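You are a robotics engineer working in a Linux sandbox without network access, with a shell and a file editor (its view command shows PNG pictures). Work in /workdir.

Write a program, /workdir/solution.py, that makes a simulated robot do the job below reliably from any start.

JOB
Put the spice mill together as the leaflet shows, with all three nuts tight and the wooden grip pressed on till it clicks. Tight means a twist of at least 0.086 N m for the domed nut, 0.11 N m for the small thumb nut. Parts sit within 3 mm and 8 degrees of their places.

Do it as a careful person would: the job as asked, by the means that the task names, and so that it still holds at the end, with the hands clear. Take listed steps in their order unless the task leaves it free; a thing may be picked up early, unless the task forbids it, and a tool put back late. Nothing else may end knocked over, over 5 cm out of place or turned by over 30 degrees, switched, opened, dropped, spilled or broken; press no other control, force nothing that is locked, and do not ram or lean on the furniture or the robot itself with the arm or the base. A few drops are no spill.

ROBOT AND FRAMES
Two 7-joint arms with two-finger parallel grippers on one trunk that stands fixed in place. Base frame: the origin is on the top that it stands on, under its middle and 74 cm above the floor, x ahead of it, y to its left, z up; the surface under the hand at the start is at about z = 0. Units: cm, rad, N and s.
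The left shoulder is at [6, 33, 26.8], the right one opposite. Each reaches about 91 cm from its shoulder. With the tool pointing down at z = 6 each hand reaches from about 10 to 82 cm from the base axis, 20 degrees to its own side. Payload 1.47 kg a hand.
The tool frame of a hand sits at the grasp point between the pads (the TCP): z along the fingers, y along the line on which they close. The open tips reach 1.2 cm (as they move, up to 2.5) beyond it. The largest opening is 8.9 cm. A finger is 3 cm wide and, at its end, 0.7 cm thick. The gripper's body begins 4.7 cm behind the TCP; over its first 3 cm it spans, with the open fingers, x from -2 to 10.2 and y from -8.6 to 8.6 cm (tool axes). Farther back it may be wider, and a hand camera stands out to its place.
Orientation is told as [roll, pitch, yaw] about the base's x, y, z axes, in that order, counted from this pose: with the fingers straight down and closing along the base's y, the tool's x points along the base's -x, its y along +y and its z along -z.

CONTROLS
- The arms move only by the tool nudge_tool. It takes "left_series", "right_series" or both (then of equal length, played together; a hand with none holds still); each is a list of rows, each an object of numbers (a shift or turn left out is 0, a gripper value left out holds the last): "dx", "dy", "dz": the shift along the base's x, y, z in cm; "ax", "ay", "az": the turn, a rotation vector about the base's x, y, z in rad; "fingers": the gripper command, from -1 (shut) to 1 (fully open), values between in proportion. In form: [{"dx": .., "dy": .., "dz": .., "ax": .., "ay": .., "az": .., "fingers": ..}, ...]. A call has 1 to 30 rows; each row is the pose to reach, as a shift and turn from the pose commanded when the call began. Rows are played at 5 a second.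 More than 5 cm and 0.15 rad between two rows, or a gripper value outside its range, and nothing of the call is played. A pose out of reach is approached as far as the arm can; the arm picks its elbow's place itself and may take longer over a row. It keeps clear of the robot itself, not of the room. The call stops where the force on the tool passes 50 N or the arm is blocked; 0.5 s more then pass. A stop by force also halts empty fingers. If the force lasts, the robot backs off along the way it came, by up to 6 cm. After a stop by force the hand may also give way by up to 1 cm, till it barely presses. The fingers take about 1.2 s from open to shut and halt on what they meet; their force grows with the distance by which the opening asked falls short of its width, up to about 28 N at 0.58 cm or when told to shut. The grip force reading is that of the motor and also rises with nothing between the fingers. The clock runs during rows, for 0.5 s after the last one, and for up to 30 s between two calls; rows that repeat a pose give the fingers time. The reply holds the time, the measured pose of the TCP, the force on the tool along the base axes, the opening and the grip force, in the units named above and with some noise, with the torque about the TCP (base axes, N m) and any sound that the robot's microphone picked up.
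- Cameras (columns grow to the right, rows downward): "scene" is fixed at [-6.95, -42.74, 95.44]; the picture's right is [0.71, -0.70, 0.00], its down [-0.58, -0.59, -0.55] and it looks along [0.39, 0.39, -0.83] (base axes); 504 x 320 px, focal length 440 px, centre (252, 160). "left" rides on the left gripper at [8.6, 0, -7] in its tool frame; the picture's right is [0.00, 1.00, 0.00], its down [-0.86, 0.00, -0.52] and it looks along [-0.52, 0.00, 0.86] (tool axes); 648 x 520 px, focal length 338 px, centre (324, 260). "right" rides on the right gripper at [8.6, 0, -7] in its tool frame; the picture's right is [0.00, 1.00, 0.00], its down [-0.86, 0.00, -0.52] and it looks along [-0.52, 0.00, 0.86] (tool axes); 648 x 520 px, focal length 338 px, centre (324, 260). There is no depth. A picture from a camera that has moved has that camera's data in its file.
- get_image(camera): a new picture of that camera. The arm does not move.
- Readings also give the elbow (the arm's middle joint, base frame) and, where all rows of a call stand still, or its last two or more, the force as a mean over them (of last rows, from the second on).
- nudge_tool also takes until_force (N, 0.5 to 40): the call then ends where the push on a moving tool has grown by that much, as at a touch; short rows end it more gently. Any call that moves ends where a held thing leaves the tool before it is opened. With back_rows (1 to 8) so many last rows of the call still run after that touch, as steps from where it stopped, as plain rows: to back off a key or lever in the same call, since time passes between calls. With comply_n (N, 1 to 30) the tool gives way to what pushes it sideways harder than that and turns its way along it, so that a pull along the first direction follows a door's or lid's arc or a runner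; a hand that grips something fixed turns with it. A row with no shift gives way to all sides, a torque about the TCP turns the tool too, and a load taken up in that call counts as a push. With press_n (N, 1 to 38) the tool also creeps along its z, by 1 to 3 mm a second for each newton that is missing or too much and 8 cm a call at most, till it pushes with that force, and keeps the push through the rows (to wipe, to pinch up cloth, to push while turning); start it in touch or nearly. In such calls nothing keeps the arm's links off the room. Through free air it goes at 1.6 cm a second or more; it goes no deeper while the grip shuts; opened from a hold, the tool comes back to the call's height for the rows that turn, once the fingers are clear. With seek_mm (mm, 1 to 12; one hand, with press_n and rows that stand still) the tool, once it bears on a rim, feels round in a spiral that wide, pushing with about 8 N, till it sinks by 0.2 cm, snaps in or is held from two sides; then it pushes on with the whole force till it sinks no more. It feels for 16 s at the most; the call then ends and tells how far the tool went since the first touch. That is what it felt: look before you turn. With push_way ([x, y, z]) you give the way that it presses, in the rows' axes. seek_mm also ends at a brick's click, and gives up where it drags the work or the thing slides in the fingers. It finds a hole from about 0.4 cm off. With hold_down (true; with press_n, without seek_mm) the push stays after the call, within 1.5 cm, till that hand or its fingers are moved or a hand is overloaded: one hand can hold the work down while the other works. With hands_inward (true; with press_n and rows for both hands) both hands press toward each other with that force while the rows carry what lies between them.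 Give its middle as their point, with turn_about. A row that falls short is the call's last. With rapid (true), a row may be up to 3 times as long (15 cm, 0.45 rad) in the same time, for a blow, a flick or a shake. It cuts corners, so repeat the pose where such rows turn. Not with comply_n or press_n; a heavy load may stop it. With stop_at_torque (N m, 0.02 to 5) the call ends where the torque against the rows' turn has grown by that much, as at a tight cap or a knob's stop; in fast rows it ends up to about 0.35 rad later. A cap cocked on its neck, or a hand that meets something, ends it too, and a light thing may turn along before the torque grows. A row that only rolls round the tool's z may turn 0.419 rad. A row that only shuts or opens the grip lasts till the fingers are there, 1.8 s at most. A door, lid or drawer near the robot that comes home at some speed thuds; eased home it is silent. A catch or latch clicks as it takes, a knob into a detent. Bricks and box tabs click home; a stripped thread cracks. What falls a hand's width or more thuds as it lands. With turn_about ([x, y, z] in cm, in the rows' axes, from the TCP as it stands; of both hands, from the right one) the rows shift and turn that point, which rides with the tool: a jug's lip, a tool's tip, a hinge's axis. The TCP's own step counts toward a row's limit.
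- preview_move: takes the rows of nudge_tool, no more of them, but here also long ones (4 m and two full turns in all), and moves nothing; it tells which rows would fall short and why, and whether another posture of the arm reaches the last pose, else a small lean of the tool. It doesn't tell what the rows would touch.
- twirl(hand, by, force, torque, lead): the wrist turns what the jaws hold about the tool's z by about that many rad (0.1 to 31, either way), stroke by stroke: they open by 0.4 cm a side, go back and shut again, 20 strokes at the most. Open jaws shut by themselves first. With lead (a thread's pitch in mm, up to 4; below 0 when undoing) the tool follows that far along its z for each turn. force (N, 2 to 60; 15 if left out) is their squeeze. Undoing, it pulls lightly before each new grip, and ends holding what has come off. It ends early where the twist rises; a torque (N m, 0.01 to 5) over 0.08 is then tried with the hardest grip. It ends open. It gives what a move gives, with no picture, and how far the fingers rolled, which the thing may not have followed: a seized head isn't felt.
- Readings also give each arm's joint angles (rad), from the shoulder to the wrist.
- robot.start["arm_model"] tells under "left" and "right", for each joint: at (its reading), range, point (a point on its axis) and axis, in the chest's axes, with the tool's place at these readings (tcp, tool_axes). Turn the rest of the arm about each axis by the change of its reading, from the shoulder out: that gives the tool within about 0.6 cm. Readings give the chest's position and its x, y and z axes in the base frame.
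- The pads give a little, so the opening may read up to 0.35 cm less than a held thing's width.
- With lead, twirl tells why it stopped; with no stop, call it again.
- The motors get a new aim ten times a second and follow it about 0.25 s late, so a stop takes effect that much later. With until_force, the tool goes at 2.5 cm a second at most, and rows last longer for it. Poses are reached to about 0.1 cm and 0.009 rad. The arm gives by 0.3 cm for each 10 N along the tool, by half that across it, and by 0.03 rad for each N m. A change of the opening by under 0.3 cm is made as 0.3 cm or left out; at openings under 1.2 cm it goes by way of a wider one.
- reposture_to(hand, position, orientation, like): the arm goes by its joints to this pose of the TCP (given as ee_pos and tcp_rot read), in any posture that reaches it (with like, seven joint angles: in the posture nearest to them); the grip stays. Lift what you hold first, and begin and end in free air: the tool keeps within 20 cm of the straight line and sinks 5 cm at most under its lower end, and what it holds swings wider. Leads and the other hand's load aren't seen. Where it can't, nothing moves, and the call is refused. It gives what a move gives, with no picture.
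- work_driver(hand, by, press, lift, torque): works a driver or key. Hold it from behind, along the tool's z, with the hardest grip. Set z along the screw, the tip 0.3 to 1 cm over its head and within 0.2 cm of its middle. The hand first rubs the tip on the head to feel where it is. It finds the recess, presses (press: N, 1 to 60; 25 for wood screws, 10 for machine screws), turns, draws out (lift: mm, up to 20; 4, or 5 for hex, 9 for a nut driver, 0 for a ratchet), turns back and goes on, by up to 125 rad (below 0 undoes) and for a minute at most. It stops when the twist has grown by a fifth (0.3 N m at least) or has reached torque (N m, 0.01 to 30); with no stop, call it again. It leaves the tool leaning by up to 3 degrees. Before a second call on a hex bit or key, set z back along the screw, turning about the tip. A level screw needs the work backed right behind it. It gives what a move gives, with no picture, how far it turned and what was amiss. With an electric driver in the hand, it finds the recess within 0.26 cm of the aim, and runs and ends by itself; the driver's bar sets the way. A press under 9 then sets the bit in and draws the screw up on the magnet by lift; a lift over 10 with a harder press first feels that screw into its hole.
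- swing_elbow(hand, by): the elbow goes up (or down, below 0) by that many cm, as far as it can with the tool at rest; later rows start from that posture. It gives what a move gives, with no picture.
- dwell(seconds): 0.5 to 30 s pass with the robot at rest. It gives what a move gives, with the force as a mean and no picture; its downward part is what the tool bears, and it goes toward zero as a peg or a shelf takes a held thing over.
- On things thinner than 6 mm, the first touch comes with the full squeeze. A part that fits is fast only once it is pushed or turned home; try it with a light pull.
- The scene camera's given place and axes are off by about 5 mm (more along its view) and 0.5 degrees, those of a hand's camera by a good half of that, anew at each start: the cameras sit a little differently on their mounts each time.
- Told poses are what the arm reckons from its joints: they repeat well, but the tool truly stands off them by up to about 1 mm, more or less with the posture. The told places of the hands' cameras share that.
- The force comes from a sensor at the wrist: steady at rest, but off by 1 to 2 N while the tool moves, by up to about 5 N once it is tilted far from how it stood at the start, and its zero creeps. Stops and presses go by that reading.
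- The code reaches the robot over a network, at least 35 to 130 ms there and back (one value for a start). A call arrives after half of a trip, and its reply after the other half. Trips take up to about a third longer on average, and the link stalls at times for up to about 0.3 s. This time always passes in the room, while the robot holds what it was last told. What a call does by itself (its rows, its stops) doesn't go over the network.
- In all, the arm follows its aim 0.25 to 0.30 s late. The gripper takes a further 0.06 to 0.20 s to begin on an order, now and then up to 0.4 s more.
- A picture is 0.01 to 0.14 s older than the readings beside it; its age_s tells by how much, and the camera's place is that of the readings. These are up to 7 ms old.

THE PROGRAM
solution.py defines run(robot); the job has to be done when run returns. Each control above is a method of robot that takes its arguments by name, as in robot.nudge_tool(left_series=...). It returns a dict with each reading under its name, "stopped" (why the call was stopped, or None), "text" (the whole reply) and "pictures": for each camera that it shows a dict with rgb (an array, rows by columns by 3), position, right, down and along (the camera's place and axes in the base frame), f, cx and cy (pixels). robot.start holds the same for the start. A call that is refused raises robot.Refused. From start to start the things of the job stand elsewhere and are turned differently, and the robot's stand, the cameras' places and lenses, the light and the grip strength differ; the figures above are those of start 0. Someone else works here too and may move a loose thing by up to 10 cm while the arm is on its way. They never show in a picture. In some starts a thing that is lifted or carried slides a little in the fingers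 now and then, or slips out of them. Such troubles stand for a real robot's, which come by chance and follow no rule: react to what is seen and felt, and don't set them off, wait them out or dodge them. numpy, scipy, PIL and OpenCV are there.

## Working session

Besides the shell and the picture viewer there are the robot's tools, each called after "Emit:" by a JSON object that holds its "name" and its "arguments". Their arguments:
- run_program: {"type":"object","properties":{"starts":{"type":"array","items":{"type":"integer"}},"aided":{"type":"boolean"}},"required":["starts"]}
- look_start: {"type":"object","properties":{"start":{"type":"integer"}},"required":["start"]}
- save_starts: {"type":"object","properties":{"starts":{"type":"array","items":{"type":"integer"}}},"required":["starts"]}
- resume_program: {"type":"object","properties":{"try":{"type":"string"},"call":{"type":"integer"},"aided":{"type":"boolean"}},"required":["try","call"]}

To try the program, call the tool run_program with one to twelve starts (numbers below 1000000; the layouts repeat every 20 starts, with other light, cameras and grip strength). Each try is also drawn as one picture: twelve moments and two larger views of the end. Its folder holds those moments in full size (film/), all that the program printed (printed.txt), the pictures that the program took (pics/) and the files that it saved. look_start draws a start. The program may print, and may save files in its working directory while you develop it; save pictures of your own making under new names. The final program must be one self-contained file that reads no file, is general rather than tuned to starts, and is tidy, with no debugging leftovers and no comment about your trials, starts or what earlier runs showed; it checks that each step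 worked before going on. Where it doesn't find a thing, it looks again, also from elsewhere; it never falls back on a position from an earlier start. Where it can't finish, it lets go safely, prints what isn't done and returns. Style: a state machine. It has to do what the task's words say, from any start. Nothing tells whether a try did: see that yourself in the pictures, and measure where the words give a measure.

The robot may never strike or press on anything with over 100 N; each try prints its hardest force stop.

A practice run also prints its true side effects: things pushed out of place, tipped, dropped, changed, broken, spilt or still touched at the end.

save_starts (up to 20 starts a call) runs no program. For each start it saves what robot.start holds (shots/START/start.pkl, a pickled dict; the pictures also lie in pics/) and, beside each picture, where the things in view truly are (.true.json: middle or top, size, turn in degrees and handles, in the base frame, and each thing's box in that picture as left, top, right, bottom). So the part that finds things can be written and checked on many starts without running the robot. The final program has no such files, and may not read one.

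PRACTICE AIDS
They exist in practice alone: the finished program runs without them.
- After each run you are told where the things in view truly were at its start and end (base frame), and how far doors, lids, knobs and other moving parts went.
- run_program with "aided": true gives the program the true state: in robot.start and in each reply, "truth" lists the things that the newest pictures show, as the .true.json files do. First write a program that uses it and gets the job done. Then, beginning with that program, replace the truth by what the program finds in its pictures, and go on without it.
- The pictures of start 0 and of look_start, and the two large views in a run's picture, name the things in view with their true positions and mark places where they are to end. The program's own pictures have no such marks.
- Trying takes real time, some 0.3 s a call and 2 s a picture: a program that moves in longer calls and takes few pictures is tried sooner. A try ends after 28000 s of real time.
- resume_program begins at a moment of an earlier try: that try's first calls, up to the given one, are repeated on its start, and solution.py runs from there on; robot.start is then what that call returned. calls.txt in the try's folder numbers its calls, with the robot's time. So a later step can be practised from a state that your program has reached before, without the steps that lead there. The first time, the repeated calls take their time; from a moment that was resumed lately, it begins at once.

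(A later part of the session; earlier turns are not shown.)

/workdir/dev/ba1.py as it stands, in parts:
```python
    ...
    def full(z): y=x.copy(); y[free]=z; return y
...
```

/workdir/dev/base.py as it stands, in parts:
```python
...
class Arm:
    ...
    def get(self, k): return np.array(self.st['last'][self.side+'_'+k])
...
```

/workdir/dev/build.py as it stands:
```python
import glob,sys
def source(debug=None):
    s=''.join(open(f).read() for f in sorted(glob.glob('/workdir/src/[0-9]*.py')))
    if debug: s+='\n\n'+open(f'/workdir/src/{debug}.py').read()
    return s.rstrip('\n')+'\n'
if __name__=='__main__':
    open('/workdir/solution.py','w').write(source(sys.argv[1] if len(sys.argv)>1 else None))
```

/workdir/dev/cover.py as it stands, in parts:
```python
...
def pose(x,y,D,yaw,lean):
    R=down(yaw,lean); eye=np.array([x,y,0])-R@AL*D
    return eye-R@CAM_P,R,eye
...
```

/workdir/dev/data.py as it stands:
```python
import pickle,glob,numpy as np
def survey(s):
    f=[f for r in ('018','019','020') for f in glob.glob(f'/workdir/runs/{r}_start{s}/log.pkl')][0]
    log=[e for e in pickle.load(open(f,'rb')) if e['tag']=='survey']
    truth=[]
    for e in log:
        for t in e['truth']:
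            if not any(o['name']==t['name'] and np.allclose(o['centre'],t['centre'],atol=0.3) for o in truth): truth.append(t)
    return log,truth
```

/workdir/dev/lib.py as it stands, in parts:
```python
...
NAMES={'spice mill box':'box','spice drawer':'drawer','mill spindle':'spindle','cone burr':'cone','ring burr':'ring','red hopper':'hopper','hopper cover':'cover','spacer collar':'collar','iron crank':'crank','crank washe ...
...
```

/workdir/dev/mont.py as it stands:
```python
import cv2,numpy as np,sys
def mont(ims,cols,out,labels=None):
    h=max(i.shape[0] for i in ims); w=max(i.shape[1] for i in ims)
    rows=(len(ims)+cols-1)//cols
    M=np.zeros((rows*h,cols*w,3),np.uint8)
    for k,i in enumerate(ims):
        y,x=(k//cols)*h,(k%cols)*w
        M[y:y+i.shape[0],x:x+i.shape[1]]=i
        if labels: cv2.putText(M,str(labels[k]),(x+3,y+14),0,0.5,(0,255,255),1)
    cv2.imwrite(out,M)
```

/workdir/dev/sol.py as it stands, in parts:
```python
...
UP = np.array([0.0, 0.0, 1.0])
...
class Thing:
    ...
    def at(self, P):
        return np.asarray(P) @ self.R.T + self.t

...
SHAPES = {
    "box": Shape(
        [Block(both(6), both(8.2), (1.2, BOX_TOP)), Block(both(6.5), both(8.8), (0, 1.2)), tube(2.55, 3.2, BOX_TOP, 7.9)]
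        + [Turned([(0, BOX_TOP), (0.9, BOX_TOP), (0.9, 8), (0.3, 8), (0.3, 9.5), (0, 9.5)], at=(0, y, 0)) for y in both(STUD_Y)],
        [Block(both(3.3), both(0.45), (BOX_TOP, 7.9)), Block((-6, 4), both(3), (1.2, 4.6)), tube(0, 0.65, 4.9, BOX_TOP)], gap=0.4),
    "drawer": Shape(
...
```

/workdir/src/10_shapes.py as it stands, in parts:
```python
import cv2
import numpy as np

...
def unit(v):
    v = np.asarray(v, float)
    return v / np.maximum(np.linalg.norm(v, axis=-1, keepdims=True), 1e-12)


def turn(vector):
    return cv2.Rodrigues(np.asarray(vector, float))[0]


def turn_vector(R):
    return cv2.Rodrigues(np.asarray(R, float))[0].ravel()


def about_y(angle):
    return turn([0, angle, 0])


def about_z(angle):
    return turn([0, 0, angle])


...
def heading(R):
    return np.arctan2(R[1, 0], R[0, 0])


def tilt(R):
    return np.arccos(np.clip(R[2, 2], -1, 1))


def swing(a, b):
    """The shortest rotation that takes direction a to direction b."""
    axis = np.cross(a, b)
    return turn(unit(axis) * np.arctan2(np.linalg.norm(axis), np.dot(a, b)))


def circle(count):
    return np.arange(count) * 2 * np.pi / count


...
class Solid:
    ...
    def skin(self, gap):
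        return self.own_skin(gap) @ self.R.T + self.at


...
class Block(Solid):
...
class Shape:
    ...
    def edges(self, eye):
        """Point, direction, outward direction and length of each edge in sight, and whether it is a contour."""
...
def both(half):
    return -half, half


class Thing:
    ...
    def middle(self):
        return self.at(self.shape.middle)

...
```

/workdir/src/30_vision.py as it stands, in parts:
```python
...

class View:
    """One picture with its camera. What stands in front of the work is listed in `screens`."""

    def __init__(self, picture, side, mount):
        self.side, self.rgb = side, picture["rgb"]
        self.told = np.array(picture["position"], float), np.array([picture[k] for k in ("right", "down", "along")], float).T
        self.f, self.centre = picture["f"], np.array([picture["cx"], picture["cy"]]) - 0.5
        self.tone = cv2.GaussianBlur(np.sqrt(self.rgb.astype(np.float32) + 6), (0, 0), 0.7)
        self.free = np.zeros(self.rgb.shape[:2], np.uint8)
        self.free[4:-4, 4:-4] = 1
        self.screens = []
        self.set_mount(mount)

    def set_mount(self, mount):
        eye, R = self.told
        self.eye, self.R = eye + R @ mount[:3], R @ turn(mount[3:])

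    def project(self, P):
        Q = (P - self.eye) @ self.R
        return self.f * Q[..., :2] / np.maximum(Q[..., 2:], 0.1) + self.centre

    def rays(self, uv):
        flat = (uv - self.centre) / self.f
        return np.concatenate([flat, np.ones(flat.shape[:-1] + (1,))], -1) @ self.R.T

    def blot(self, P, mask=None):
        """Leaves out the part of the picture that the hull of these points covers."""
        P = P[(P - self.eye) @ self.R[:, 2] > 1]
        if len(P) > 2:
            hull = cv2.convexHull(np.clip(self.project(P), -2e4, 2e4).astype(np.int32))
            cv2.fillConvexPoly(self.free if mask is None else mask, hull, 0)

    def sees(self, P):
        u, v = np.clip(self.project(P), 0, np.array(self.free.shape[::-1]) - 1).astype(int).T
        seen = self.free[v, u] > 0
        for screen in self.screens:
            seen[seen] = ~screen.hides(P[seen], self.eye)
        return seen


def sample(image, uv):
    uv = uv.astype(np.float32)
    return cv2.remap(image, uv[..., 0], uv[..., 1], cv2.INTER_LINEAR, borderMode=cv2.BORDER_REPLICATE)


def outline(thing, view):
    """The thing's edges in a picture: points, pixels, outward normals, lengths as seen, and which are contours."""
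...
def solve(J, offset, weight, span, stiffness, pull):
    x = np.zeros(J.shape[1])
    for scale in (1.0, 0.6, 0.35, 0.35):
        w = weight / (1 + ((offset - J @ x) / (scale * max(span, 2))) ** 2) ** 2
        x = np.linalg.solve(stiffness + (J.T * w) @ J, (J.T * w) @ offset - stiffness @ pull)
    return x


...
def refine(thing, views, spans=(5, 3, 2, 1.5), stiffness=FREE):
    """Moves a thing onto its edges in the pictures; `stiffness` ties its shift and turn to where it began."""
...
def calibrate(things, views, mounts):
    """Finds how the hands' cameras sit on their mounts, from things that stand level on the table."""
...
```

View /workdir/runs/019_start0/film.png

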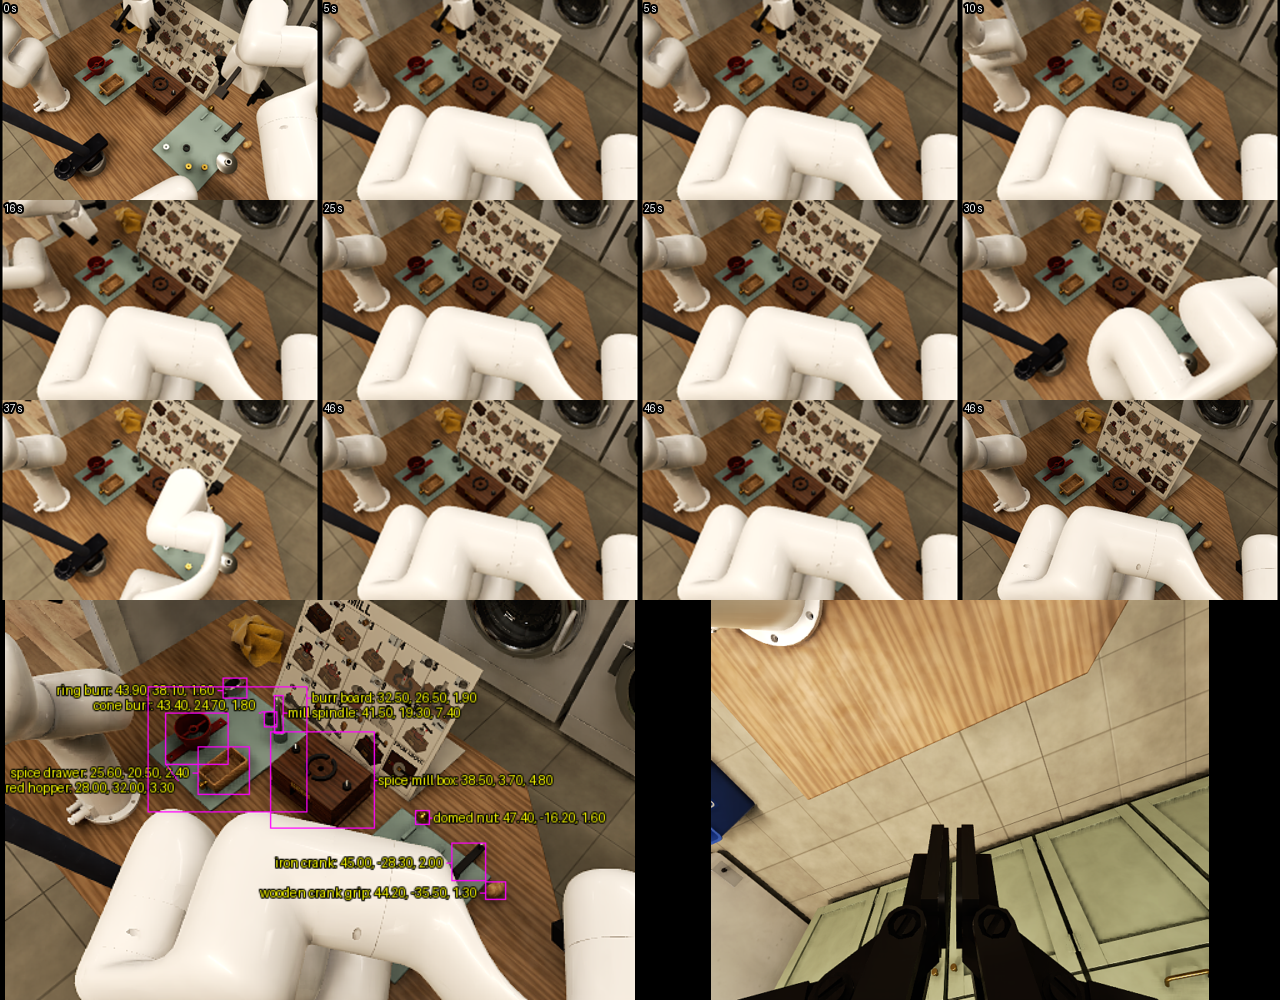

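```bash
cd /workdir; cat > src/40_body.py <<'E'
# ---------------------------------------------------------------- the robot's own body

DOWN = np.diag([-1.0, 1.0, -1.0])
CAMERA_AT, CAMERA_ALONG = np.array([8.6, 0, -7.0]), np.array([-0.518, 0, 0.855])
WIDEST = 8.9


def tool_axes(yaw, lean=0.0):
    """Fingers down; a positive lean lifts the camera's side of the hand."""
    return about_z(yaw) @ about_y(lean) @ DOWN


def from_angles(angles):
    return about_z(angles[2]) @ about_y(angles[1]) @ turn([angles[0], 0, 0]) @ DOWN


def to_angles(R):
    M = R @ DOWN
    return [np.arctan2(M[2, 1], M[2, 2]), np.arcsin(np.clip(-M[2, 0], -1, 1)), heading(M)]


def tip_reach(width):
    """How far the fingertips stand beyond the TCP at this opening."""
    return np.sqrt(30.25 - (width / 2 - 0.9) ** 2) - 2.99


def finger_blocks(width):
    tip, blocks = tip_reach(width), []
    for s in both(1):
        inner = s * width / 2
        blocks += [Block(both(1.5), (inner, inner + s * 0.7), (tip - 4.2, tip)),
                   Block(both(0.8), (inner + s * 0.3, inner + s * 1.35), (tip - 4.2, tip - 0.85)),
                   Block(both(0.9), (inner + s * 0.2, inner + s * 1.9), (tip - 5.2, tip - 3.3))]
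    return blocks


def palm_blocks(width):
    tip = tip_reach(width)
    blocks = [Block(both(2.4), both(5.3), (-9, -4.7)), Block(both(4.4), both(4.6), (-20, -9)),
              Block((-6, -3), both(1.8), (-12, -8)), Block((2, 7.5), both(2.2), (-11, -8)),
              Block((7, 10.5), both(2.4), (-10.5, -6.3))]
    for s in both(1):
        blocks += [Block(both(0.8), (0, s * 4.3), (-2.2, 0), at=(0, s * (width / 2 + 1.7), tip - 4.2), R=turn([-s * 0.6, 0, 0])),
                   Block(both(0.8), (0, s * min(width / 2 + 5.3, 8.7)), (-9, tip - 6.6))]
    return blocks


def link_block(a, b, radius):
    return Block(both(radius), both(radius), (-radius / 2, np.linalg.norm(b - a) + radius / 2), at=a, R=swing(UP, unit(b - a)))


class Blocks:
    """Many blocks at once, placed by R and t."""
    CORNERS = np.array([[(k >> i) & 1 for i in range(3)] for k in range(8)], bool)

    def __init__(self, blocks, R=np.eye(3), t=np.zeros(3), margin=0.0):
        self.R = R @ np.array([b.R for b in blocks])
        self.at = np.array([b.at for b in blocks]) @ R.T + t
        self.lo, self.hi = np.array([b.lo for b in blocks]) - margin, np.array([b.hi for b in blocks]) + margin

    def own(self, P):
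        return (P[None] - self.at[:, None]) @ self.R

    def hulls(self):
        return np.where(self.CORNERS, self.hi[:, None], self.lo[:, None]) @ self.R.transpose(0, 2, 1) + self.at[:, None]

    def distance(self, P):
        Q = self.own(P)
        return np.linalg.norm(np.maximum(np.maximum(self.lo[:, None] - Q, Q - self.hi[:, None]), 0), axis=2).min(0)

    def hides(self, P, eye):
        Q = self.own(P)
        ray = self.own(eye[None]) - Q + 1e-9
        a, b = (self.lo[:, None] - Q) / ray, (self.hi[:, None] - Q) / ray
        return (np.maximum(np.minimum(a, b).max(2), 0) < np.minimum(np.maximum(a, b).min(2), 1)).any(0)


CAMERA_STAND = Block((-8, 9), both(6), (0, 90))


class Chain:
    """An arm's joints."""

    def __init__(self, start, side):
        model, chest = start["arm_model"][side], np.array(start["chest position"])
        self.rest, self.limits = np.array(model["at"]), np.array(model["range"])
        self.points, self.axes = np.array(model["point"]) + chest, unit(model["axis"])
        self.tcp, self.tool = np.array(model["tcp"]) + chest, np.array(model["tool_axes"]).T
        self.cross = np.cross(np.eye(3), self.axes[:, None])
        self.cross2 = self.cross @ self.cross

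    def forward(self, q):
        """The tool's place and axes, and each joint's place and axis."""
        angle = (q - self.rest)[:, None, None]
        steps = np.eye(3) + np.sin(angle) * self.cross + (1 - np.cos(angle)) * self.cross2
        R, t, points, axes = np.eye(3), np.zeros(3), np.empty((7, 3)), np.empty((7, 3))
        for i in range(7):
            points[i], axes[i] = R @ self.points[i] + t, R @ self.axes[i]
            R = R @ steps[i]
            t = points[i] - R @ self.points[i]
        return R @ self.tcp + t, R @ self.tool, points, axes

    def inverse(self, p, R, q, margin=0.08):
        lo, hi = self.limits[:, 0] + margin, self.limits[:, 1] - margin
        for _ in range(40):
            tcp, tool, points, axes = self.forward(q)
            error = np.r_[(p - tcp) / 30, turn_vector(R @ tool.T)]
            if np.abs(error).max() < 2e-3:
                return q
            J = np.r_[np.cross(axes, tcp - points).T / 30, axes.T]
            for _ in range(2):
                step = J.T @ np.linalg.solve(J @ J.T + 1e-4 * np.eye(6), error)
                blocked = ((q <= lo) & (step < 0)) | ((q >= hi) & (step > 0))
                if not blocked.any():
                    break
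                J[:, blocked] = 0
            q = np.clip(q + step * min(1, 0.5 / (np.abs(step).max() + 1e-9)), lo, hi)
        return None

    def link_blocks(self, q):
        """The column, the upper arm, the forearm and the wrist."""
        tcp, tool, points, _ = self.forward(q)
        return [link_block(points[0] * [1, 1, 0], points[0], 5.5), link_block(points[1], points[3], 6.5),
                link_block(points[3], points[4], 6), link_block(points[4], tcp - 19 * tool[:, 2], 5)]


E
cat > dev/t_body.py <<'E'
from lib import *
S0=pickle.load(open('shots/0/start.pkl','rb'))
CH={s:Chain(S0,s) for s in('left','right')}
def draw(v,B,col,im):
    for h in B.hulls():
        if ((h-v.eye)@v.R[:,2]).min()<0.5: continue
        uv=v.project(h)
        for a in range(8):
            for b in (1,2,4):
                if a&b==0: cv2.line(im,tuple(uv[a].astype(int)),tuple(uv[a|b].astype(int)),col,1,cv2.LINE_AA)
def ov(e,cal=np.zeros(6)):
    v=View(e['pic'],e['side'],cal); im=(255*(v.rgb[:,:,::-1]/255)**0.6).astype(np.uint8).copy(); l=e['last']
    for s in CH:
        R=from_angles(l[s+'_tcp_rot']); p=np.array(l[s+'_ee_pos']); w=l[s+'_grip_width']
        draw(v,Blocks(finger_blocks(w),R,p),(0,255,0),im); draw(v,Blocks(palm_blocks(w),R,p),(0,255,255),im)
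        draw(v,Blocks(CH[s].link_blocks(np.array(l[s+'_joint angles']))),(255,0,0),im)
    draw(v,Blocks([Block((-8, 9), both(6), (0, 22))]),(0,0,255),im)
    return im
if __name__=='__main__':
    log,tr=survey_data(0)
    l6=pickle.load(open('runs/006_start0/log.pkl','rb'))
    print([(i,e['side'],e['tag'],e['last'][e['side']+'_grip_width']) for i,e in enumerate(l6)])
    CAL={'left':np.array([0.085,-0.13,-0.02,-0.0013,0.002,-0.0007]),'right':np.array([0.2,0.22,0.4,0.0017,0.004,0.001])}
    E=[log[3],log[10],log[4]]+[l6[i] for i in (-1,-3,-5)]
    mont([ov(e,CAL[e['side']]) for e in E],3,'m1.png')
E
python dev/t_body.py
```

```text
[(0, 'left', '', 8.87), (1, 'left', '', 8.87), (2, 'left', '', 8.87), (3, 'left', '', 8.87), (4, 'left', '', 8.87), (5, 'left', '', 8.87), (6, 'left', '', 8.87), (7, 'left', '', 8.87), (8, 'right', '', 8.87), (9, 'right', '', 8.87), (10, 'right', '', 8.87), (11, 'right', '', 8.87), (12, 'right', '', 8.87), (13, 'right', '', 8.87), (14, 'right', '', 8.87), (15, 'right', '', 8.87), (16, 'right', '', 8.87), (17, 'right', 'side open', 8.87), (18, 'right', 'side shut', 8.87), (19, 'left', 'shut', 0.0), (20, 'right', 'front shut', 8.87), (21, 'right', 'front 1.2', 8.87), (22, 'left', 'own 1.2', 1.19), (23, 'right', 'front 2.5', 8.87), (24, 'left', 'own 2.5', 2.49), (25, 'right', 'front 4.8', 8.87), (26, 'left', 'own 4.8', 4.81), (27, 'right', 'front 7.0', 8.87), (28, 'left', 'own 7.0', 6.99), (29, 'right', 'front 8.9', 8.87), (30, 'left', 'own 8.9', 8.87)]
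```

View /workdir/m1.png

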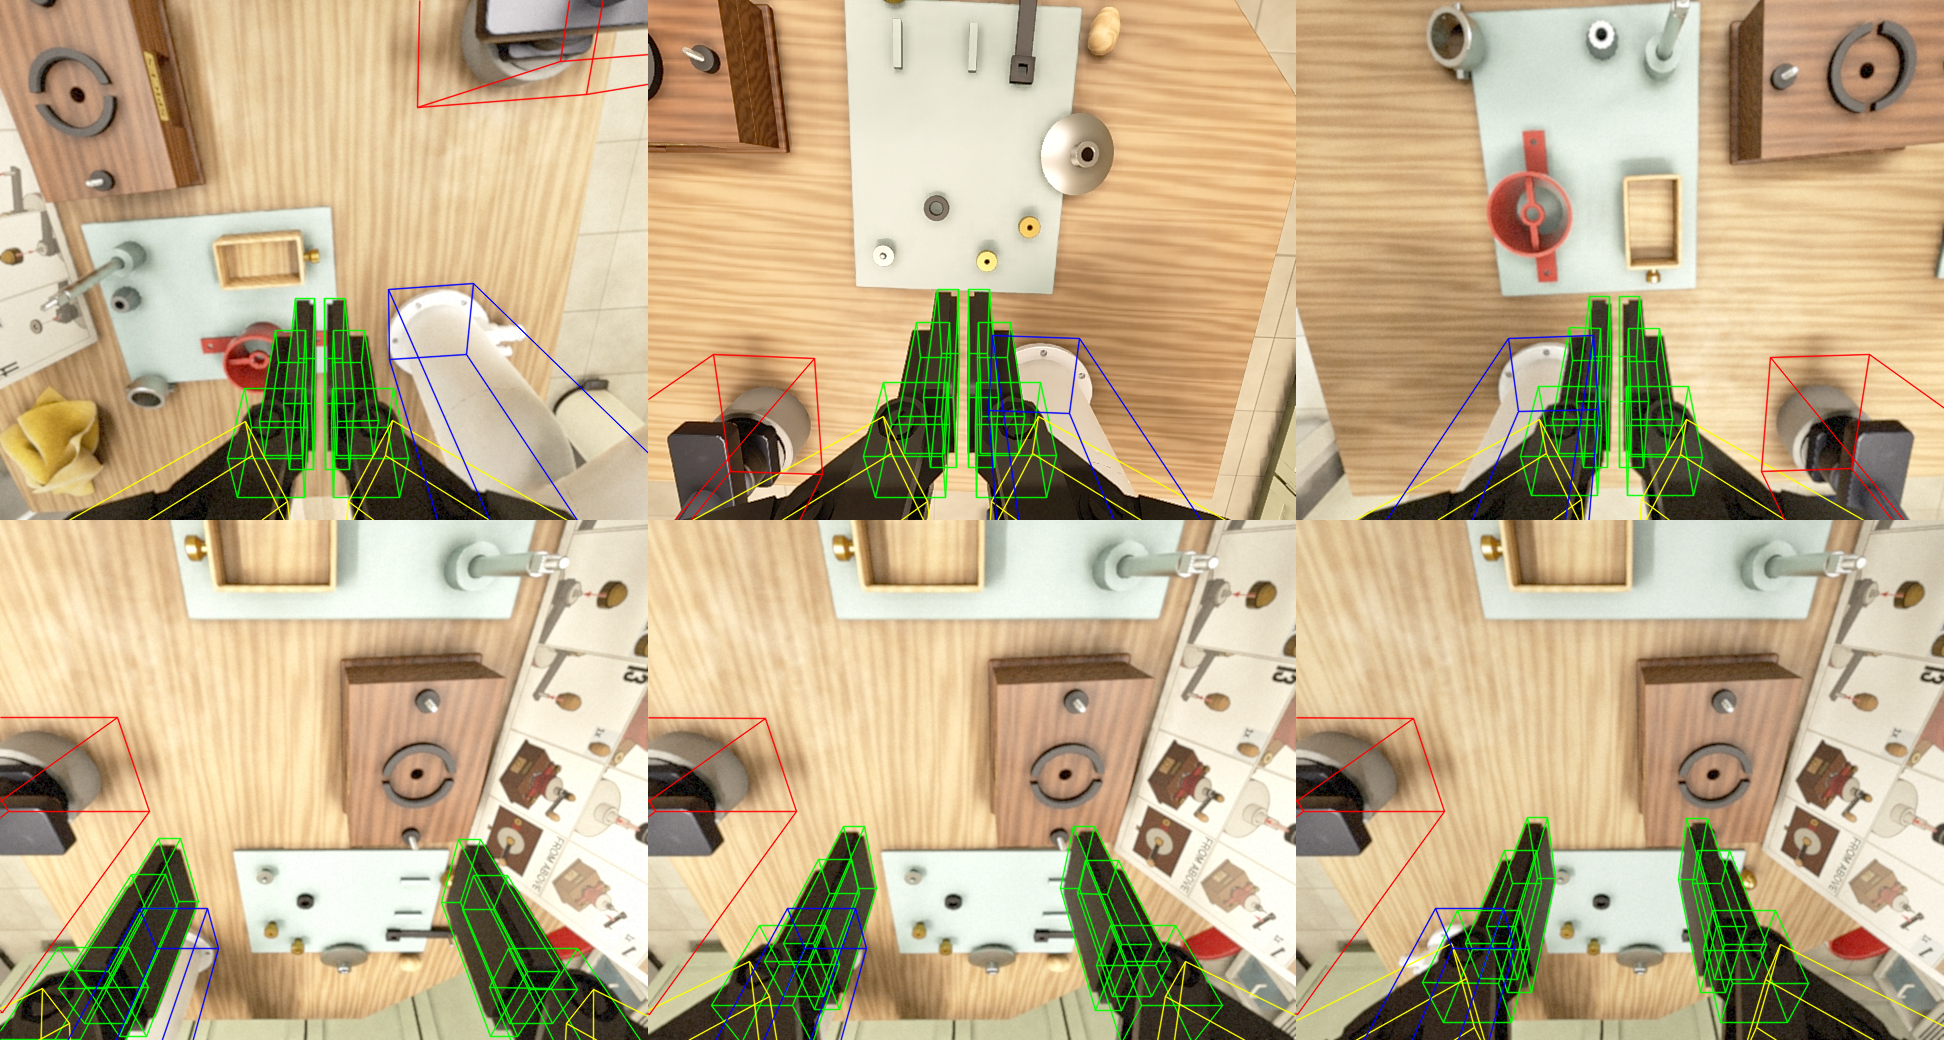

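```bash
cd /workdir; cat > dev/t_body2.py <<'E'
from t_body import *
l6=pickle.load(open('runs/006_start0/log.pkl','rb'))
CAL={'left':np.array([0.085,-0.13,-0.02,-0.0013,0.002,-0.0007]),'right':np.array([0.2,0.22,0.4,0.0017,0.004,0.001])}
mont([ov(e,CAL[e['side']]) for e in [l6[i] for i in (17,18,20,23,25,29)]],3,'m1.png')
E
python dev/t_body2.py
```

```text
(no output)
```

View /workdir/m1.png

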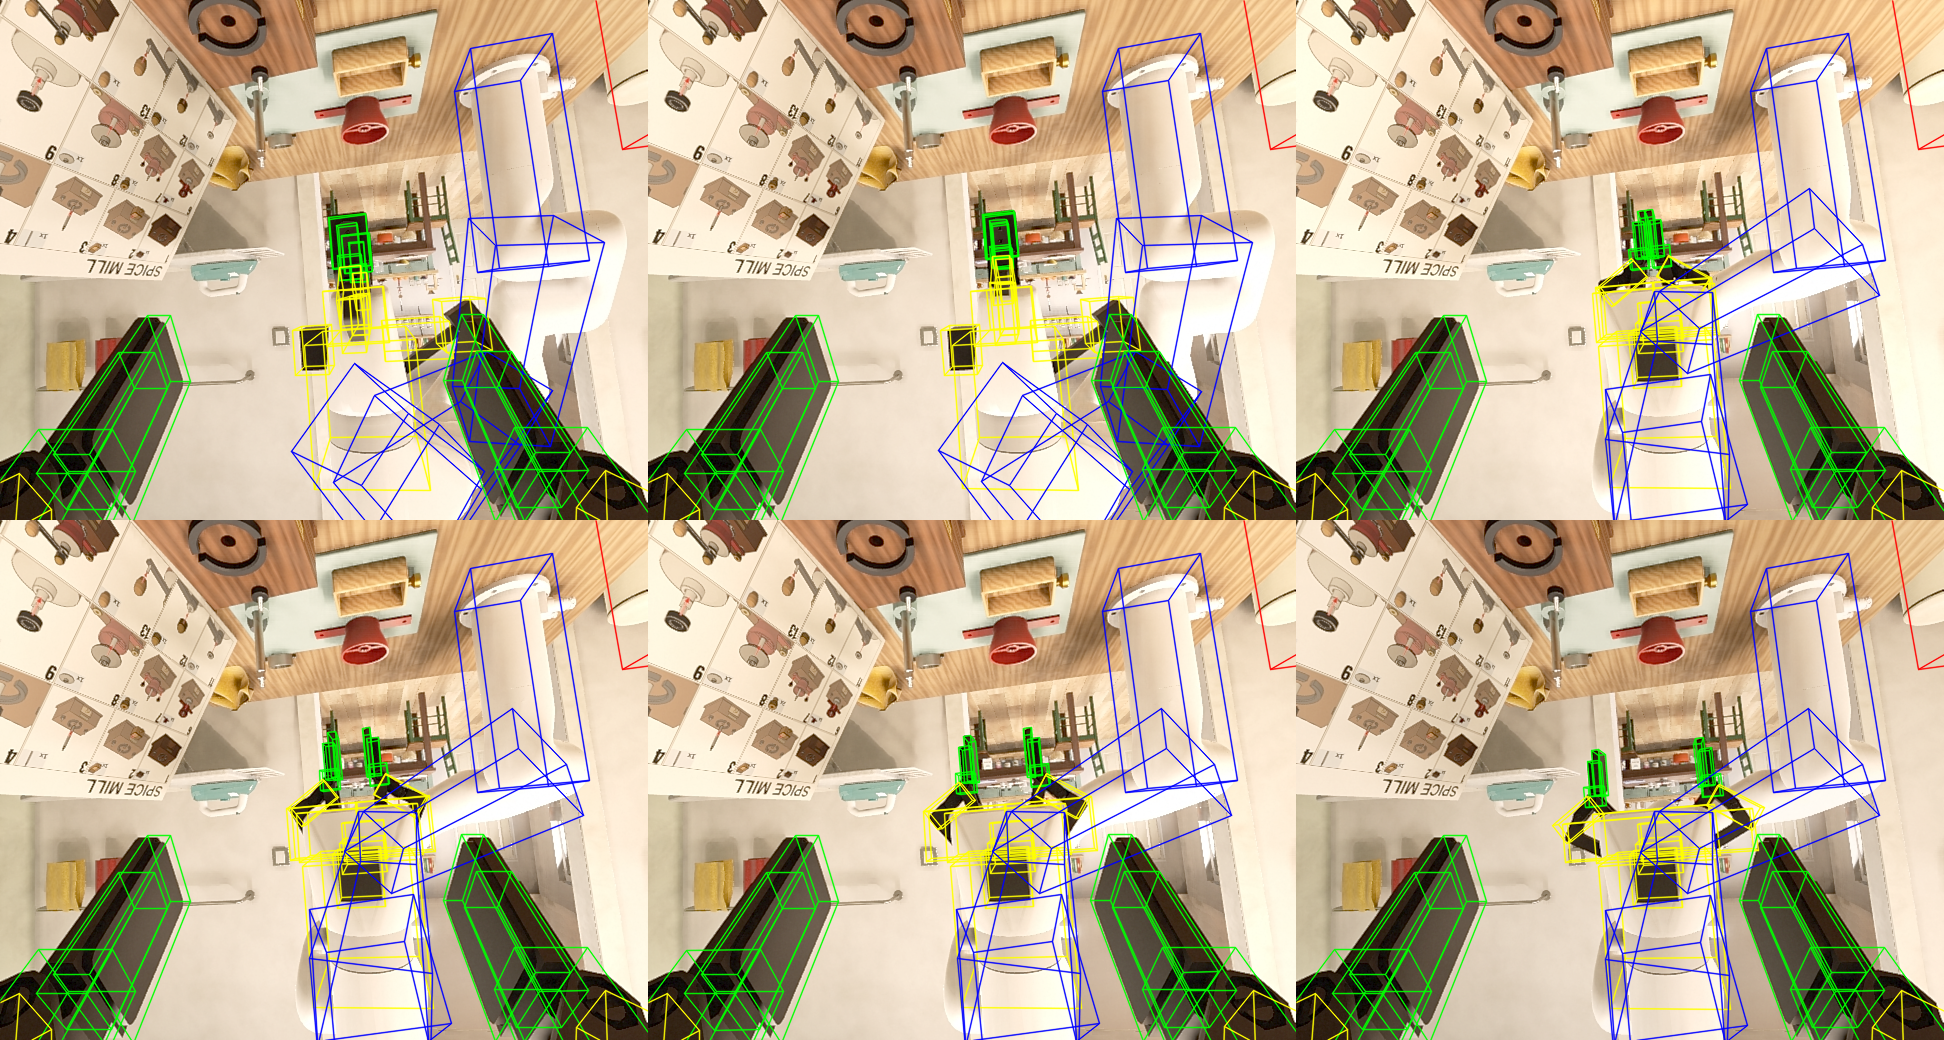

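```bash
cd /workdir; sed -i 's/Block((2, 7.5), both(2.2), (-11, -8))/Block((2, 9.5), both(2.2), (-13.5, -8))/' src/40_body.py
python - <<'E'
import re
s=open('/workdir/src/30_vision.py').read()
a=s.index('class View:'); b=s.index('def sample(')
s=s[:a]+'''class View:
    """One picture with its camera. What stands in front of the work is listed in `screens`."""

    def __init__(self, picture, side, mount, screens):
        self.side, self.rgb, self.screens = side, picture["rgb"], screens
        self.told = np.array(picture["position"], float), np.array([picture[k] for k in ("right", "down", "along")], float).T
        self.f, self.centre = picture["f"], np.array([picture["cx"], picture["cy"]]) - 0.5
        self.tone = cv2.GaussianBlur(np.sqrt(self.rgb.astype(np.float32) + 6), (0, 0), 0.7)
        self.set_mount(mount)

    def set_mount(self, mount):
        eye, R = self.told
        self.eye, self.R = eye + R @ mount[:3], R @ turn(mount[3:])

    def project(self, P):
        Q = (P - self.eye) @ self.R
        return self.f * Q[..., :2] / np.maximum(Q[..., 2:], 0.01) + self.centre

    def rays(self, uv):
        flat = (uv - self.centre) / self.f
        return np.concatenate([flat, np.ones(flat.shape[:-1] + (1,))], -1) @ self.R.T

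    def sees(self, P):
        seen = (np.abs(self.project(P) - self.centre) < self.centre - 4).all(1)
        for screen in self.screens:
            seen[seen] = ~screen.hides(P[seen], self.eye)
        return seen

    def colours(self, P):
        """Logarithms of red, green and blue at those of the points that are in sight."""
        P = P[self.sees(P)]
        return np.log(sample(self.rgb, self.project(P)[None])[0] + 8.0) if len(P) else np.zeros((0, 3))

    @cached_property
    def edgels(self):
        """The picture's edge pixels: their rays, the directions of the edges on a level plane, their strengths."""
        gx, gy = (cv2.Sobel(self.tone, cv2.CV_32F, *d, scale=0.125) for d in ((1, 0), (0, 1)))
        v, u = np.nonzero(cv2.Canny((200 * gx).astype(np.int16), (200 * gy).astype(np.int16), 25, 25, L2gradient=True))
        gx, gy = gx[v, u], gy[v, u]
        across = 0.5 * np.arctan2(2 * (gx * gy).sum(1), (gx ** 2 - gy ** 2).sum(1))
        power = (gx ** 2 + gy ** 2).sum(1)
        return np.c_[u, v], np.c_[-np.sin(across), np.cos(across)], power / (power + 0.6)


'''+s[b:]
open('/workdir/src/30_vision.py','w').write(s)
s=open('/workdir/src/10_shapes.py').read()
s=s.replace("import cv2\n","from functools import cached_property, lru_cache\n\nimport cv2\n",1)
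open('/workdir/src/10_shapes.py','w').write(s)
E
cat > src/50_search.py <<'E'
# ---------------------------------------------------------------- searching for things

class Relief:
    """How strongly the pictures agree on a level edge, for each place in a region and each direction."""
    WAYS, RISE = 8, 0.6

    def __init__(self, views, lo, hi, cell):
        self.views, self.lo, self.cell = views, np.array(lo, float), cell
        self.size = np.ceil((np.array(hi) - lo) / cell).astype(int)
        self.layers, self.sight = {}, {}

    def weights(self, z):
        """For each picture, how well it sees each place at about this height."""
        z = 3 * (z // 3) + 1.5
        if z not in self.sight:
            coarse = self.size // 5 + 1
            axes = [self.lo[k] + (np.arange(coarse[k]) + 0.5) * self.size[k] * self.cell / coarse[k] for k in (0, 1)]
            P = np.stack(np.meshgrid(*axes, [z], indexing="ij"), -1).reshape(-1, 3)
            maps = [view.sees(P) * np.maximum(unit(view.eye - P)[:, 2], 0) ** 2 for view in self.views]
            self.sight[z] = [m.reshape(coarse).astype(np.float32) for m in maps]
        return [cv2.resize(m, self.size[::-1]) for m in self.sight[z]]

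    def layer(self, level):
        if level not in self.layers:
            z = level * self.RISE
            total, weights = np.zeros((self.WAYS, *self.size), np.float32), self.weights(z)
            for view, weight in zip(self.views, weights):
                uv, along, strength = view.edgels
                a, b = (ray * (z - view.eye[2]) / np.minimum(ray[:, 2:], -1e-3)
                        for ray in (view.rays(uv), view.rays(uv + along)))
                cells = np.round(((a + view.eye)[:, :2] - self.lo) / self.cell).astype(int)
                k = np.flatnonzero(((cells >= 0) & (cells < self.size)).all(1))
                k = k[np.argsort(strength[k])]
                marks = np.zeros(total.shape, np.float32)
                way = self.way(b[k] - a[k])
                for step, share in ((-1, 0.6), (1, 0.6), (0, 1)):
                    marks[(way + step) % self.WAYS, cells[k, 0], cells[k, 1]] = share * strength[k]
                for plane, marked in zip(total, marks):
                    plane += weight * np.maximum(marked, 0.75 * cv2.dilate(marked, np.ones((3, 3))))
            total /= sum(weights) + 0.4
            self.layers[level] = (255 * np.maximum(total - 0.5 * total.mean(0), 0)).astype(np.uint8)
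        return self.layers[level]

    def way(self, along):
        return np.round(np.arctan2(along[:, 1], along[:, 0]) * self.WAYS / np.pi).astype(int) % self.WAYS

    def score(self, thing):
        """How well the thing's edges are met when it is shifted to each place."""
        P, along, _, length, contour = thing.shape.edges(thing.own(thing.middle + 300 * UP))
        P, along = thing.at(P), along @ thing.R.T
        share = np.cumsum(length * np.hypot(along[:, 0], along[:, 1]) * np.where(contour, 1, 0.5) * (P[:, 2] < self.ceiling))
        k = np.searchsorted(share, (np.arange(64) + 0.5) / 64 * share[-1])
        total = np.zeros(self.size, np.uint16)
        for (i, j), z, way in zip(np.round(P[k, :2] / self.cell).astype(int), P[k, 2], self.way(along[k])):
            source = self.layer(int(round(z / self.RISE)))[way, max(i, 0):self.size[0] + min(i, 0), max(j, 0):self.size[1] + min(j, 0)]
            total[max(-i, 0):max(-i, 0) + source.shape[0], max(-j, 0):max(-j, 0) + source.shape[1]] += source
        return (total >> 6).astype(np.uint8)

    def peaks(self, poses, count, each):
        """The best places for a thing, each with its few best poses."""
        self.ceiling = min(pose.t[2] for pose in poses) + 9
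        maps = np.array([self.score(pose) for pose in poses])
        best, reach, places = maps.max(0), int(0.8 / self.cell), []
        for _ in range(count):
            i, j = np.unravel_index(best.argmax(), best.shape)
            i0, j0 = max(i - reach, 0), max(j - reach, 0)
            window = maps[:, i0:i + reach + 1, j0:j + reach + 1]
            things = []
            for k in np.argsort(window.max((1, 2)))[::-1][:each]:
                spot = self.lo + self.cell * np.add(np.unravel_index(window[k].argmax(), window.shape[1:]), (i0, j0))
                things.append(Thing(poses[k].shape, poses[k].R, poses[k].t + [*spot, 0]))
            places.append((best[i, j] / 255, things))
            best[max(i - 2 * reach, 0):i + 2 * reach + 1, max(j - 2 * reach, 0):j + 2 * reach + 1] = 0
        return places


def resting(shape, R, floor):
    """The shape turned by R, with its middle over the origin and its lowest point on the floor."""
    return Thing(shape, R, [*-(R @ shape.middle)[:2], floor - (shape.skin @ R[2]).min()])


def leanings(*rings):
    return [turn(angle * np.array([np.cos(a), np.sin(a), 0])) for angle, count in rings for a in circle(count)]


E
cat > dev/t_find.py <<'E'
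from lib import *
S0=pickle.load(open('shots/0/start.pkl','rb'))
CH={s:Chain(S0,s) for s in('left','right')}
def screens(l,side):
    out=[]
    for s in CH:
        R=from_angles(l[s+'_tcp_rot']); p=np.array(l[s+'_ee_pos']); w=l[s+'_grip_width']
        fb=finger_blocks(w); pb=palm_blocks(w); lb=CH[s].link_blocks(np.array(l[s+'_joint angles']))
        if s==side: out+=[Blocks(fb+pb[-4:],R,p,0.05),Blocks(lb[:2])]
        else: out+=[Blocks(fb+pb,R,p),Blocks(lb)]
    return out
def views_of(s):
    log,tr=survey_data(s)
    return [View(e['pic'],e['side'],np.zeros(6),screens(e['last'],e['side'])) for e in log],tr
def near(tr,name,th):
    return min(np.linalg.norm(np.array(t['centre'][:2])-th.middle[:2]) for t in tr if NAMES.get(t['name'])==name)
if __name__=='__main__':
  for s in map(int,sys.argv[1:]):
    vs,tr=views_of(s); t0=time.time()
    rel=Relief(vs,(-4,-66),(68,66),0.4)
    out=[]; th=[]
    for name,yaws,n in (('box',circle(72)[:36],1),('board',circle(120)[:60],2),('leaflet',np.linspace(-.2,.2,11),1)):
        pk=rel.peaks([resting(SHAPES[name],about_z(a),0) for a in yaws],8,1)
        out.append((name,[(round(sc,2),round(near(tr,name,t[0]),1)) for sc,t in pk]))
    print(s,round(time.time()-t0,1)); [print('  ',o[0],' '.join(f'{a}@{b}' for a,b in o[1])) for o in out]
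E
python dev/t_find.py 0 5 11 12 18
```

```text
0 2.4
   box 0.41@0.1 0.27@1.3 0.26@2.7 0.25@24.3 0.25@6.1 0.25@1.1 0.25@29.2 0.25@5.1
   board 0.54@0.1 0.42@0.1 0.4@2.3 0.35@24.6 0.33@1.7 0.33@3.5 0.33@4.1 0.31@5.7
   leaflet 0.47@0.3 0.42@1.3 0.4@1.9 0.4@7.9 0.38@3.3 0.38@3.9 0.36@9.3 0.36@5.3
5 2.1
   box 0.44@0.3 0.29@1.4 0.27@5.0 0.27@26.8 0.27@28.3 0.26@1.4 0.26@5.0 0.26@1.0
   board 0.58@0.3 0.53@0.1 0.38@1.5 0.36@2.1 0.36@1.1 0.35@24.9 0.34@25.7 0.34@5.3
   leaflet 0.42@0.2 0.38@1.4 0.36@52.7 0.36@3.8 0.36@39.1 0.36@9.4 0.36@1.0 0.35@5.8
11 2.6
   box 0.42@0.3 0.27@0.9 0.26@24.7 0.25@6.7 0.25@1.3 0.25@5.3 0.25@26.0 0.25@1.5
   board 0.52@0.3 0.51@0.1 0.41@1.7 0.35@24.8 0.34@1.9 0.33@2.1 0.33@22.4 0.32@1.1
   leaflet 0.49@0.2 0.44@1.2 0.43@3.2 0.42@8.8 0.4@3.2 0.4@5.2 0.4@8.8 0.4@5.2
12 2.2
   box 0.42@0.4 0.26@24.4 0.26@25.9 0.25@27.9 0.25@0.9 0.24@22.7 0.24@22.4 0.24@1.6
   board 0.54@0.1 0.49@0.1 0.43@24.7 0.4@1.7 0.38@22.4 0.37@22.0 0.33@24.5 0.33@1.5
   leaflet 0.59@0.4 0.54@0.8 0.51@1.6 0.5@8.4 0.5@2.8 0.49@3.6 0.48@8.8 0.48@4.8
18 2.4
   box 0.44@0.3 0.29@25.7 0.27@1.4 0.27@1.0 0.27@1.0 0.27@27.5 0.27@5.4 0.26@5.4
   board 0.54@0.3 0.51@0.1 0.41@1.9 0.39@24.6 0.38@22.2 0.38@22.6 0.34@2.1 0.33@1.3
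   leaflet 0.55@0.6 0.52@0.6 0.47@1.8 0.47@8.2 0.47@4.6 0.47@2.6 0.45@5.0 0.44@8.6
```

```bash
cd /workdir; cat >> src/50_search.py <<'E'
@lru_cache(None)
def poses_of(name):
    """The ways in which a thing may stand or lie."""
    if name in ("box", "board"):
        return [resting(SHAPES[name], about_z(a), 0) for a in circle(96)[:48]]
    if name == "leaflet":
        return [resting(SHAPES[name], about_z(a), 0) for a in np.linspace(-0.3, 0.3, 16)]
    tipped = leanings((0, 1), (0.35, 6))
    if name == "drawer":
        turns = [about_z(a) for a in circle(48)]
    elif name == "hopper":
        turns = [lean @ about_z(a) for a in circle(36)[:18] for lean in leanings((0, 1), (0.2, 4))]
    elif name == "crank":
        turns = [about_z(a) @ turn(v) for a in circle(40)
                 for v in ([0, 0, 0], [0.55, 0, 0], [-0.55, 0, 0], [0, 0.17, 0], [0, -0.17, 0], [np.pi, 0, 0])]
    elif name == "spindle":
        turns = leanings((np.pi / 2, 48))
    elif name == "ring":
        turns = [lean @ about_z(a) for a in circle(8)[:4] for lean in tipped + leanings((np.pi, 1))]
    elif name in ("cover", "washer"):
        turns = tipped + leanings((2.8, 6) if name == "cover" else (0.7, 8))
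    else:
        turns = tipped + leanings((0.65, 10), (1.15, 12), (np.pi / 2, 16), (2.4, 10), (np.pi, 1))
    return [resting(SHAPES[name], R, floor) for R in turns for floor in (0, BOARD_TOP)]


def support(thing, views):
    """The share of the thing's edges that the pictures show, and their worth summed over a picture."""
    found = whole = count = 0
    for view in views:
        P, uv, normal, length, contour = outline(thing, view)
        if len(P) < 8:
            continue
        along = normal[:, ::-1] * [1, -1]
        line = sample(view.tone, uv[:, None] + normal[:, None] * np.array([-1.2, -0.6, 0, 0.6, 1.2])[:, None])
        across = (((line[:, 2:] - line[:, :3]) / 1.2) ** 2).sum(2).max(1)
        ends = sample(view.tone, uv[:, None] + along[:, None] * np.array([-0.8, 0.8])[:, None])
        askew = (((ends[:, 1] - ends[:, 0]) / 1.6) ** 2).sum(1)
        weight = length * np.where(contour, 1, 0.5)
        found, whole, count = found + weight @ (across / (across + 6 * askew + 0.5)), whole + weight.sum(), count + 1
    return (found / whole, (found - 0.3 * whole) / (count + 0.5)) if count else (0, 0)


def shade(thing, views, woods):
    """The thing's lightness, redness and yellowness against the table's wood."""
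    P = thing.at(thing.shape.skin[::len(thing.shape.skin) // 150 + 1])
    seen = [view.colours(P[~thing.hides(P, view.eye)]) - woods[view.side] for view in views]
    seen = [np.median(colours, 0) for colours in seen if len(colours) > 5]
    if not seen:
        return np.full(3, 9.0)
    r, g, b = np.median(seen, 0)
    return np.array([(r + g + b) / 3, r - g, g - b])


def wood_colour(views):
    P = np.stack(np.meshgrid(np.linspace(5, 50, 30), np.linspace(-55, 55, 60), [0]), -1).reshape(-1, 3)
    colours = np.vstack([view.colours(P) for view in views])
    warmth = colours[:, 0] - colours[:, 2]
    low, high = np.percentile(warmth, [50, 85])
    return np.median(colours[(warmth > low) & (warmth < high)], 0)


E
cat > dev/t_find2.py <<'E'
from t_find import *
def fixtures(vs):
    rel=Relief(vs,(-4,-66),(68,66),0.4)
    th=[t[0] for name,n in (('box',1),('board',2)) for sc,t in rel.peaks(poses_of(name),n,1)]
    m={'left':np.zeros(6),'right':np.zeros(6)}
    th=calibrate(th,vs,m)
    leaf=refine(rel.peaks(poses_of('leaflet'),1,1)[0][1][0],vs,stiffness=LEVEL)
    return th,leaf,m
def err(tr,name,th):
    t=min((t for t in tr if NAMES.get(t['name'])==name),key=lambda t:np.linalg.norm(np.array(t['centre'][:2])-th.middle[:2]))
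    return np.linalg.norm(np.array(t['centre'])-th.middle),t['tilt']
if __name__=='__main__':
  for s in map(int,sys.argv[1:]):
    vs,tr=views_of(s); t0=time.time()
    th,leaf,m=fixtures(vs)
    woods={k:wood_colour([v for v in vs if v.side==k]) for k in m}
    for v in vs: v.screens+=[th[0],leaf]
    rel=Relief(vs,(-4,-62),(58,56),0.25); rec=[]
    for name in ('drawer','hopper','cover','crank','ring','cone','collar','thumb nut','domed nut','grip'):
        t1=time.time(); pk=rel.peaks(poses_of(name),12,3); t2=time.time()
        for k,(sc,ts) in enumerate(pk):
            for t in ts:
                use=[v for v in vs if v.sees(t.middle[None])[0]]
                if not use: continue
                t=refine(t,use,(3,2,1.5)); su=support(t,use); sh=shade(t,use,woods)
                rec.append((name,k,sc,*su,*sh,*err(tr,name,t),np.degrees(tilt(t.R)),*t.middle,len(use)))
        print(s,name,round(t2-t1,1),round(time.time()-t2,1),[r[1] for r in rec if r[0]==name and r[8]<1],flush=True)
    pickle.dump(rec,open(f'/tmp/rec{s}.pkl','wb'))
E
python dev/t_find2.py 0 & python dev/t_find2.py 11; wait
```

```text
0 drawer 2.8 2.5 [0, 0, 0, 2]
11 drawer 2.7 2.7 [0, 0, 0]
0 hopper 3.9 4.4 [0, 0, 0, 8]
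0 cover 0.1 1.5 [0, 0, 0]
11 hopper 3.7 6.2 [0, 0, 0]
11 cover 0.1 1.7 [0, 0, 0]
0 crank 1.4 2.8 [0, 0, 0, 2, 2, 2, 5, 5]
0 ring 0.2 2.0 [0, 0, 0]
11 crank 1.3 3.1 [0, 0]
0 cone 0.2 1.2 [2, 2, 2]
11 ring 0.2 1.9 [0, 0, 0]
0 collar 0.2 1.2 [0, 0, 0]
0 thumb nut 0.2 1.1 [1, 1, 1, 2, 2, 2]
11 cone 0.2 1.3 [2, 2, 2]
0 domed nut 0.2 1.2 [4, 4, 4]
11 collar 0.2 1.3 [1, 1, 1]
0 grip 0.2 1.0 [8, 8, 8]
11 thumb nut 0.2 1.0 [4, 4, 4, 7, 7]
11 domed nut 0.2 1.1 [0, 0, 0]
11 grip 0.2 1.0 [5, 5, 5]
```

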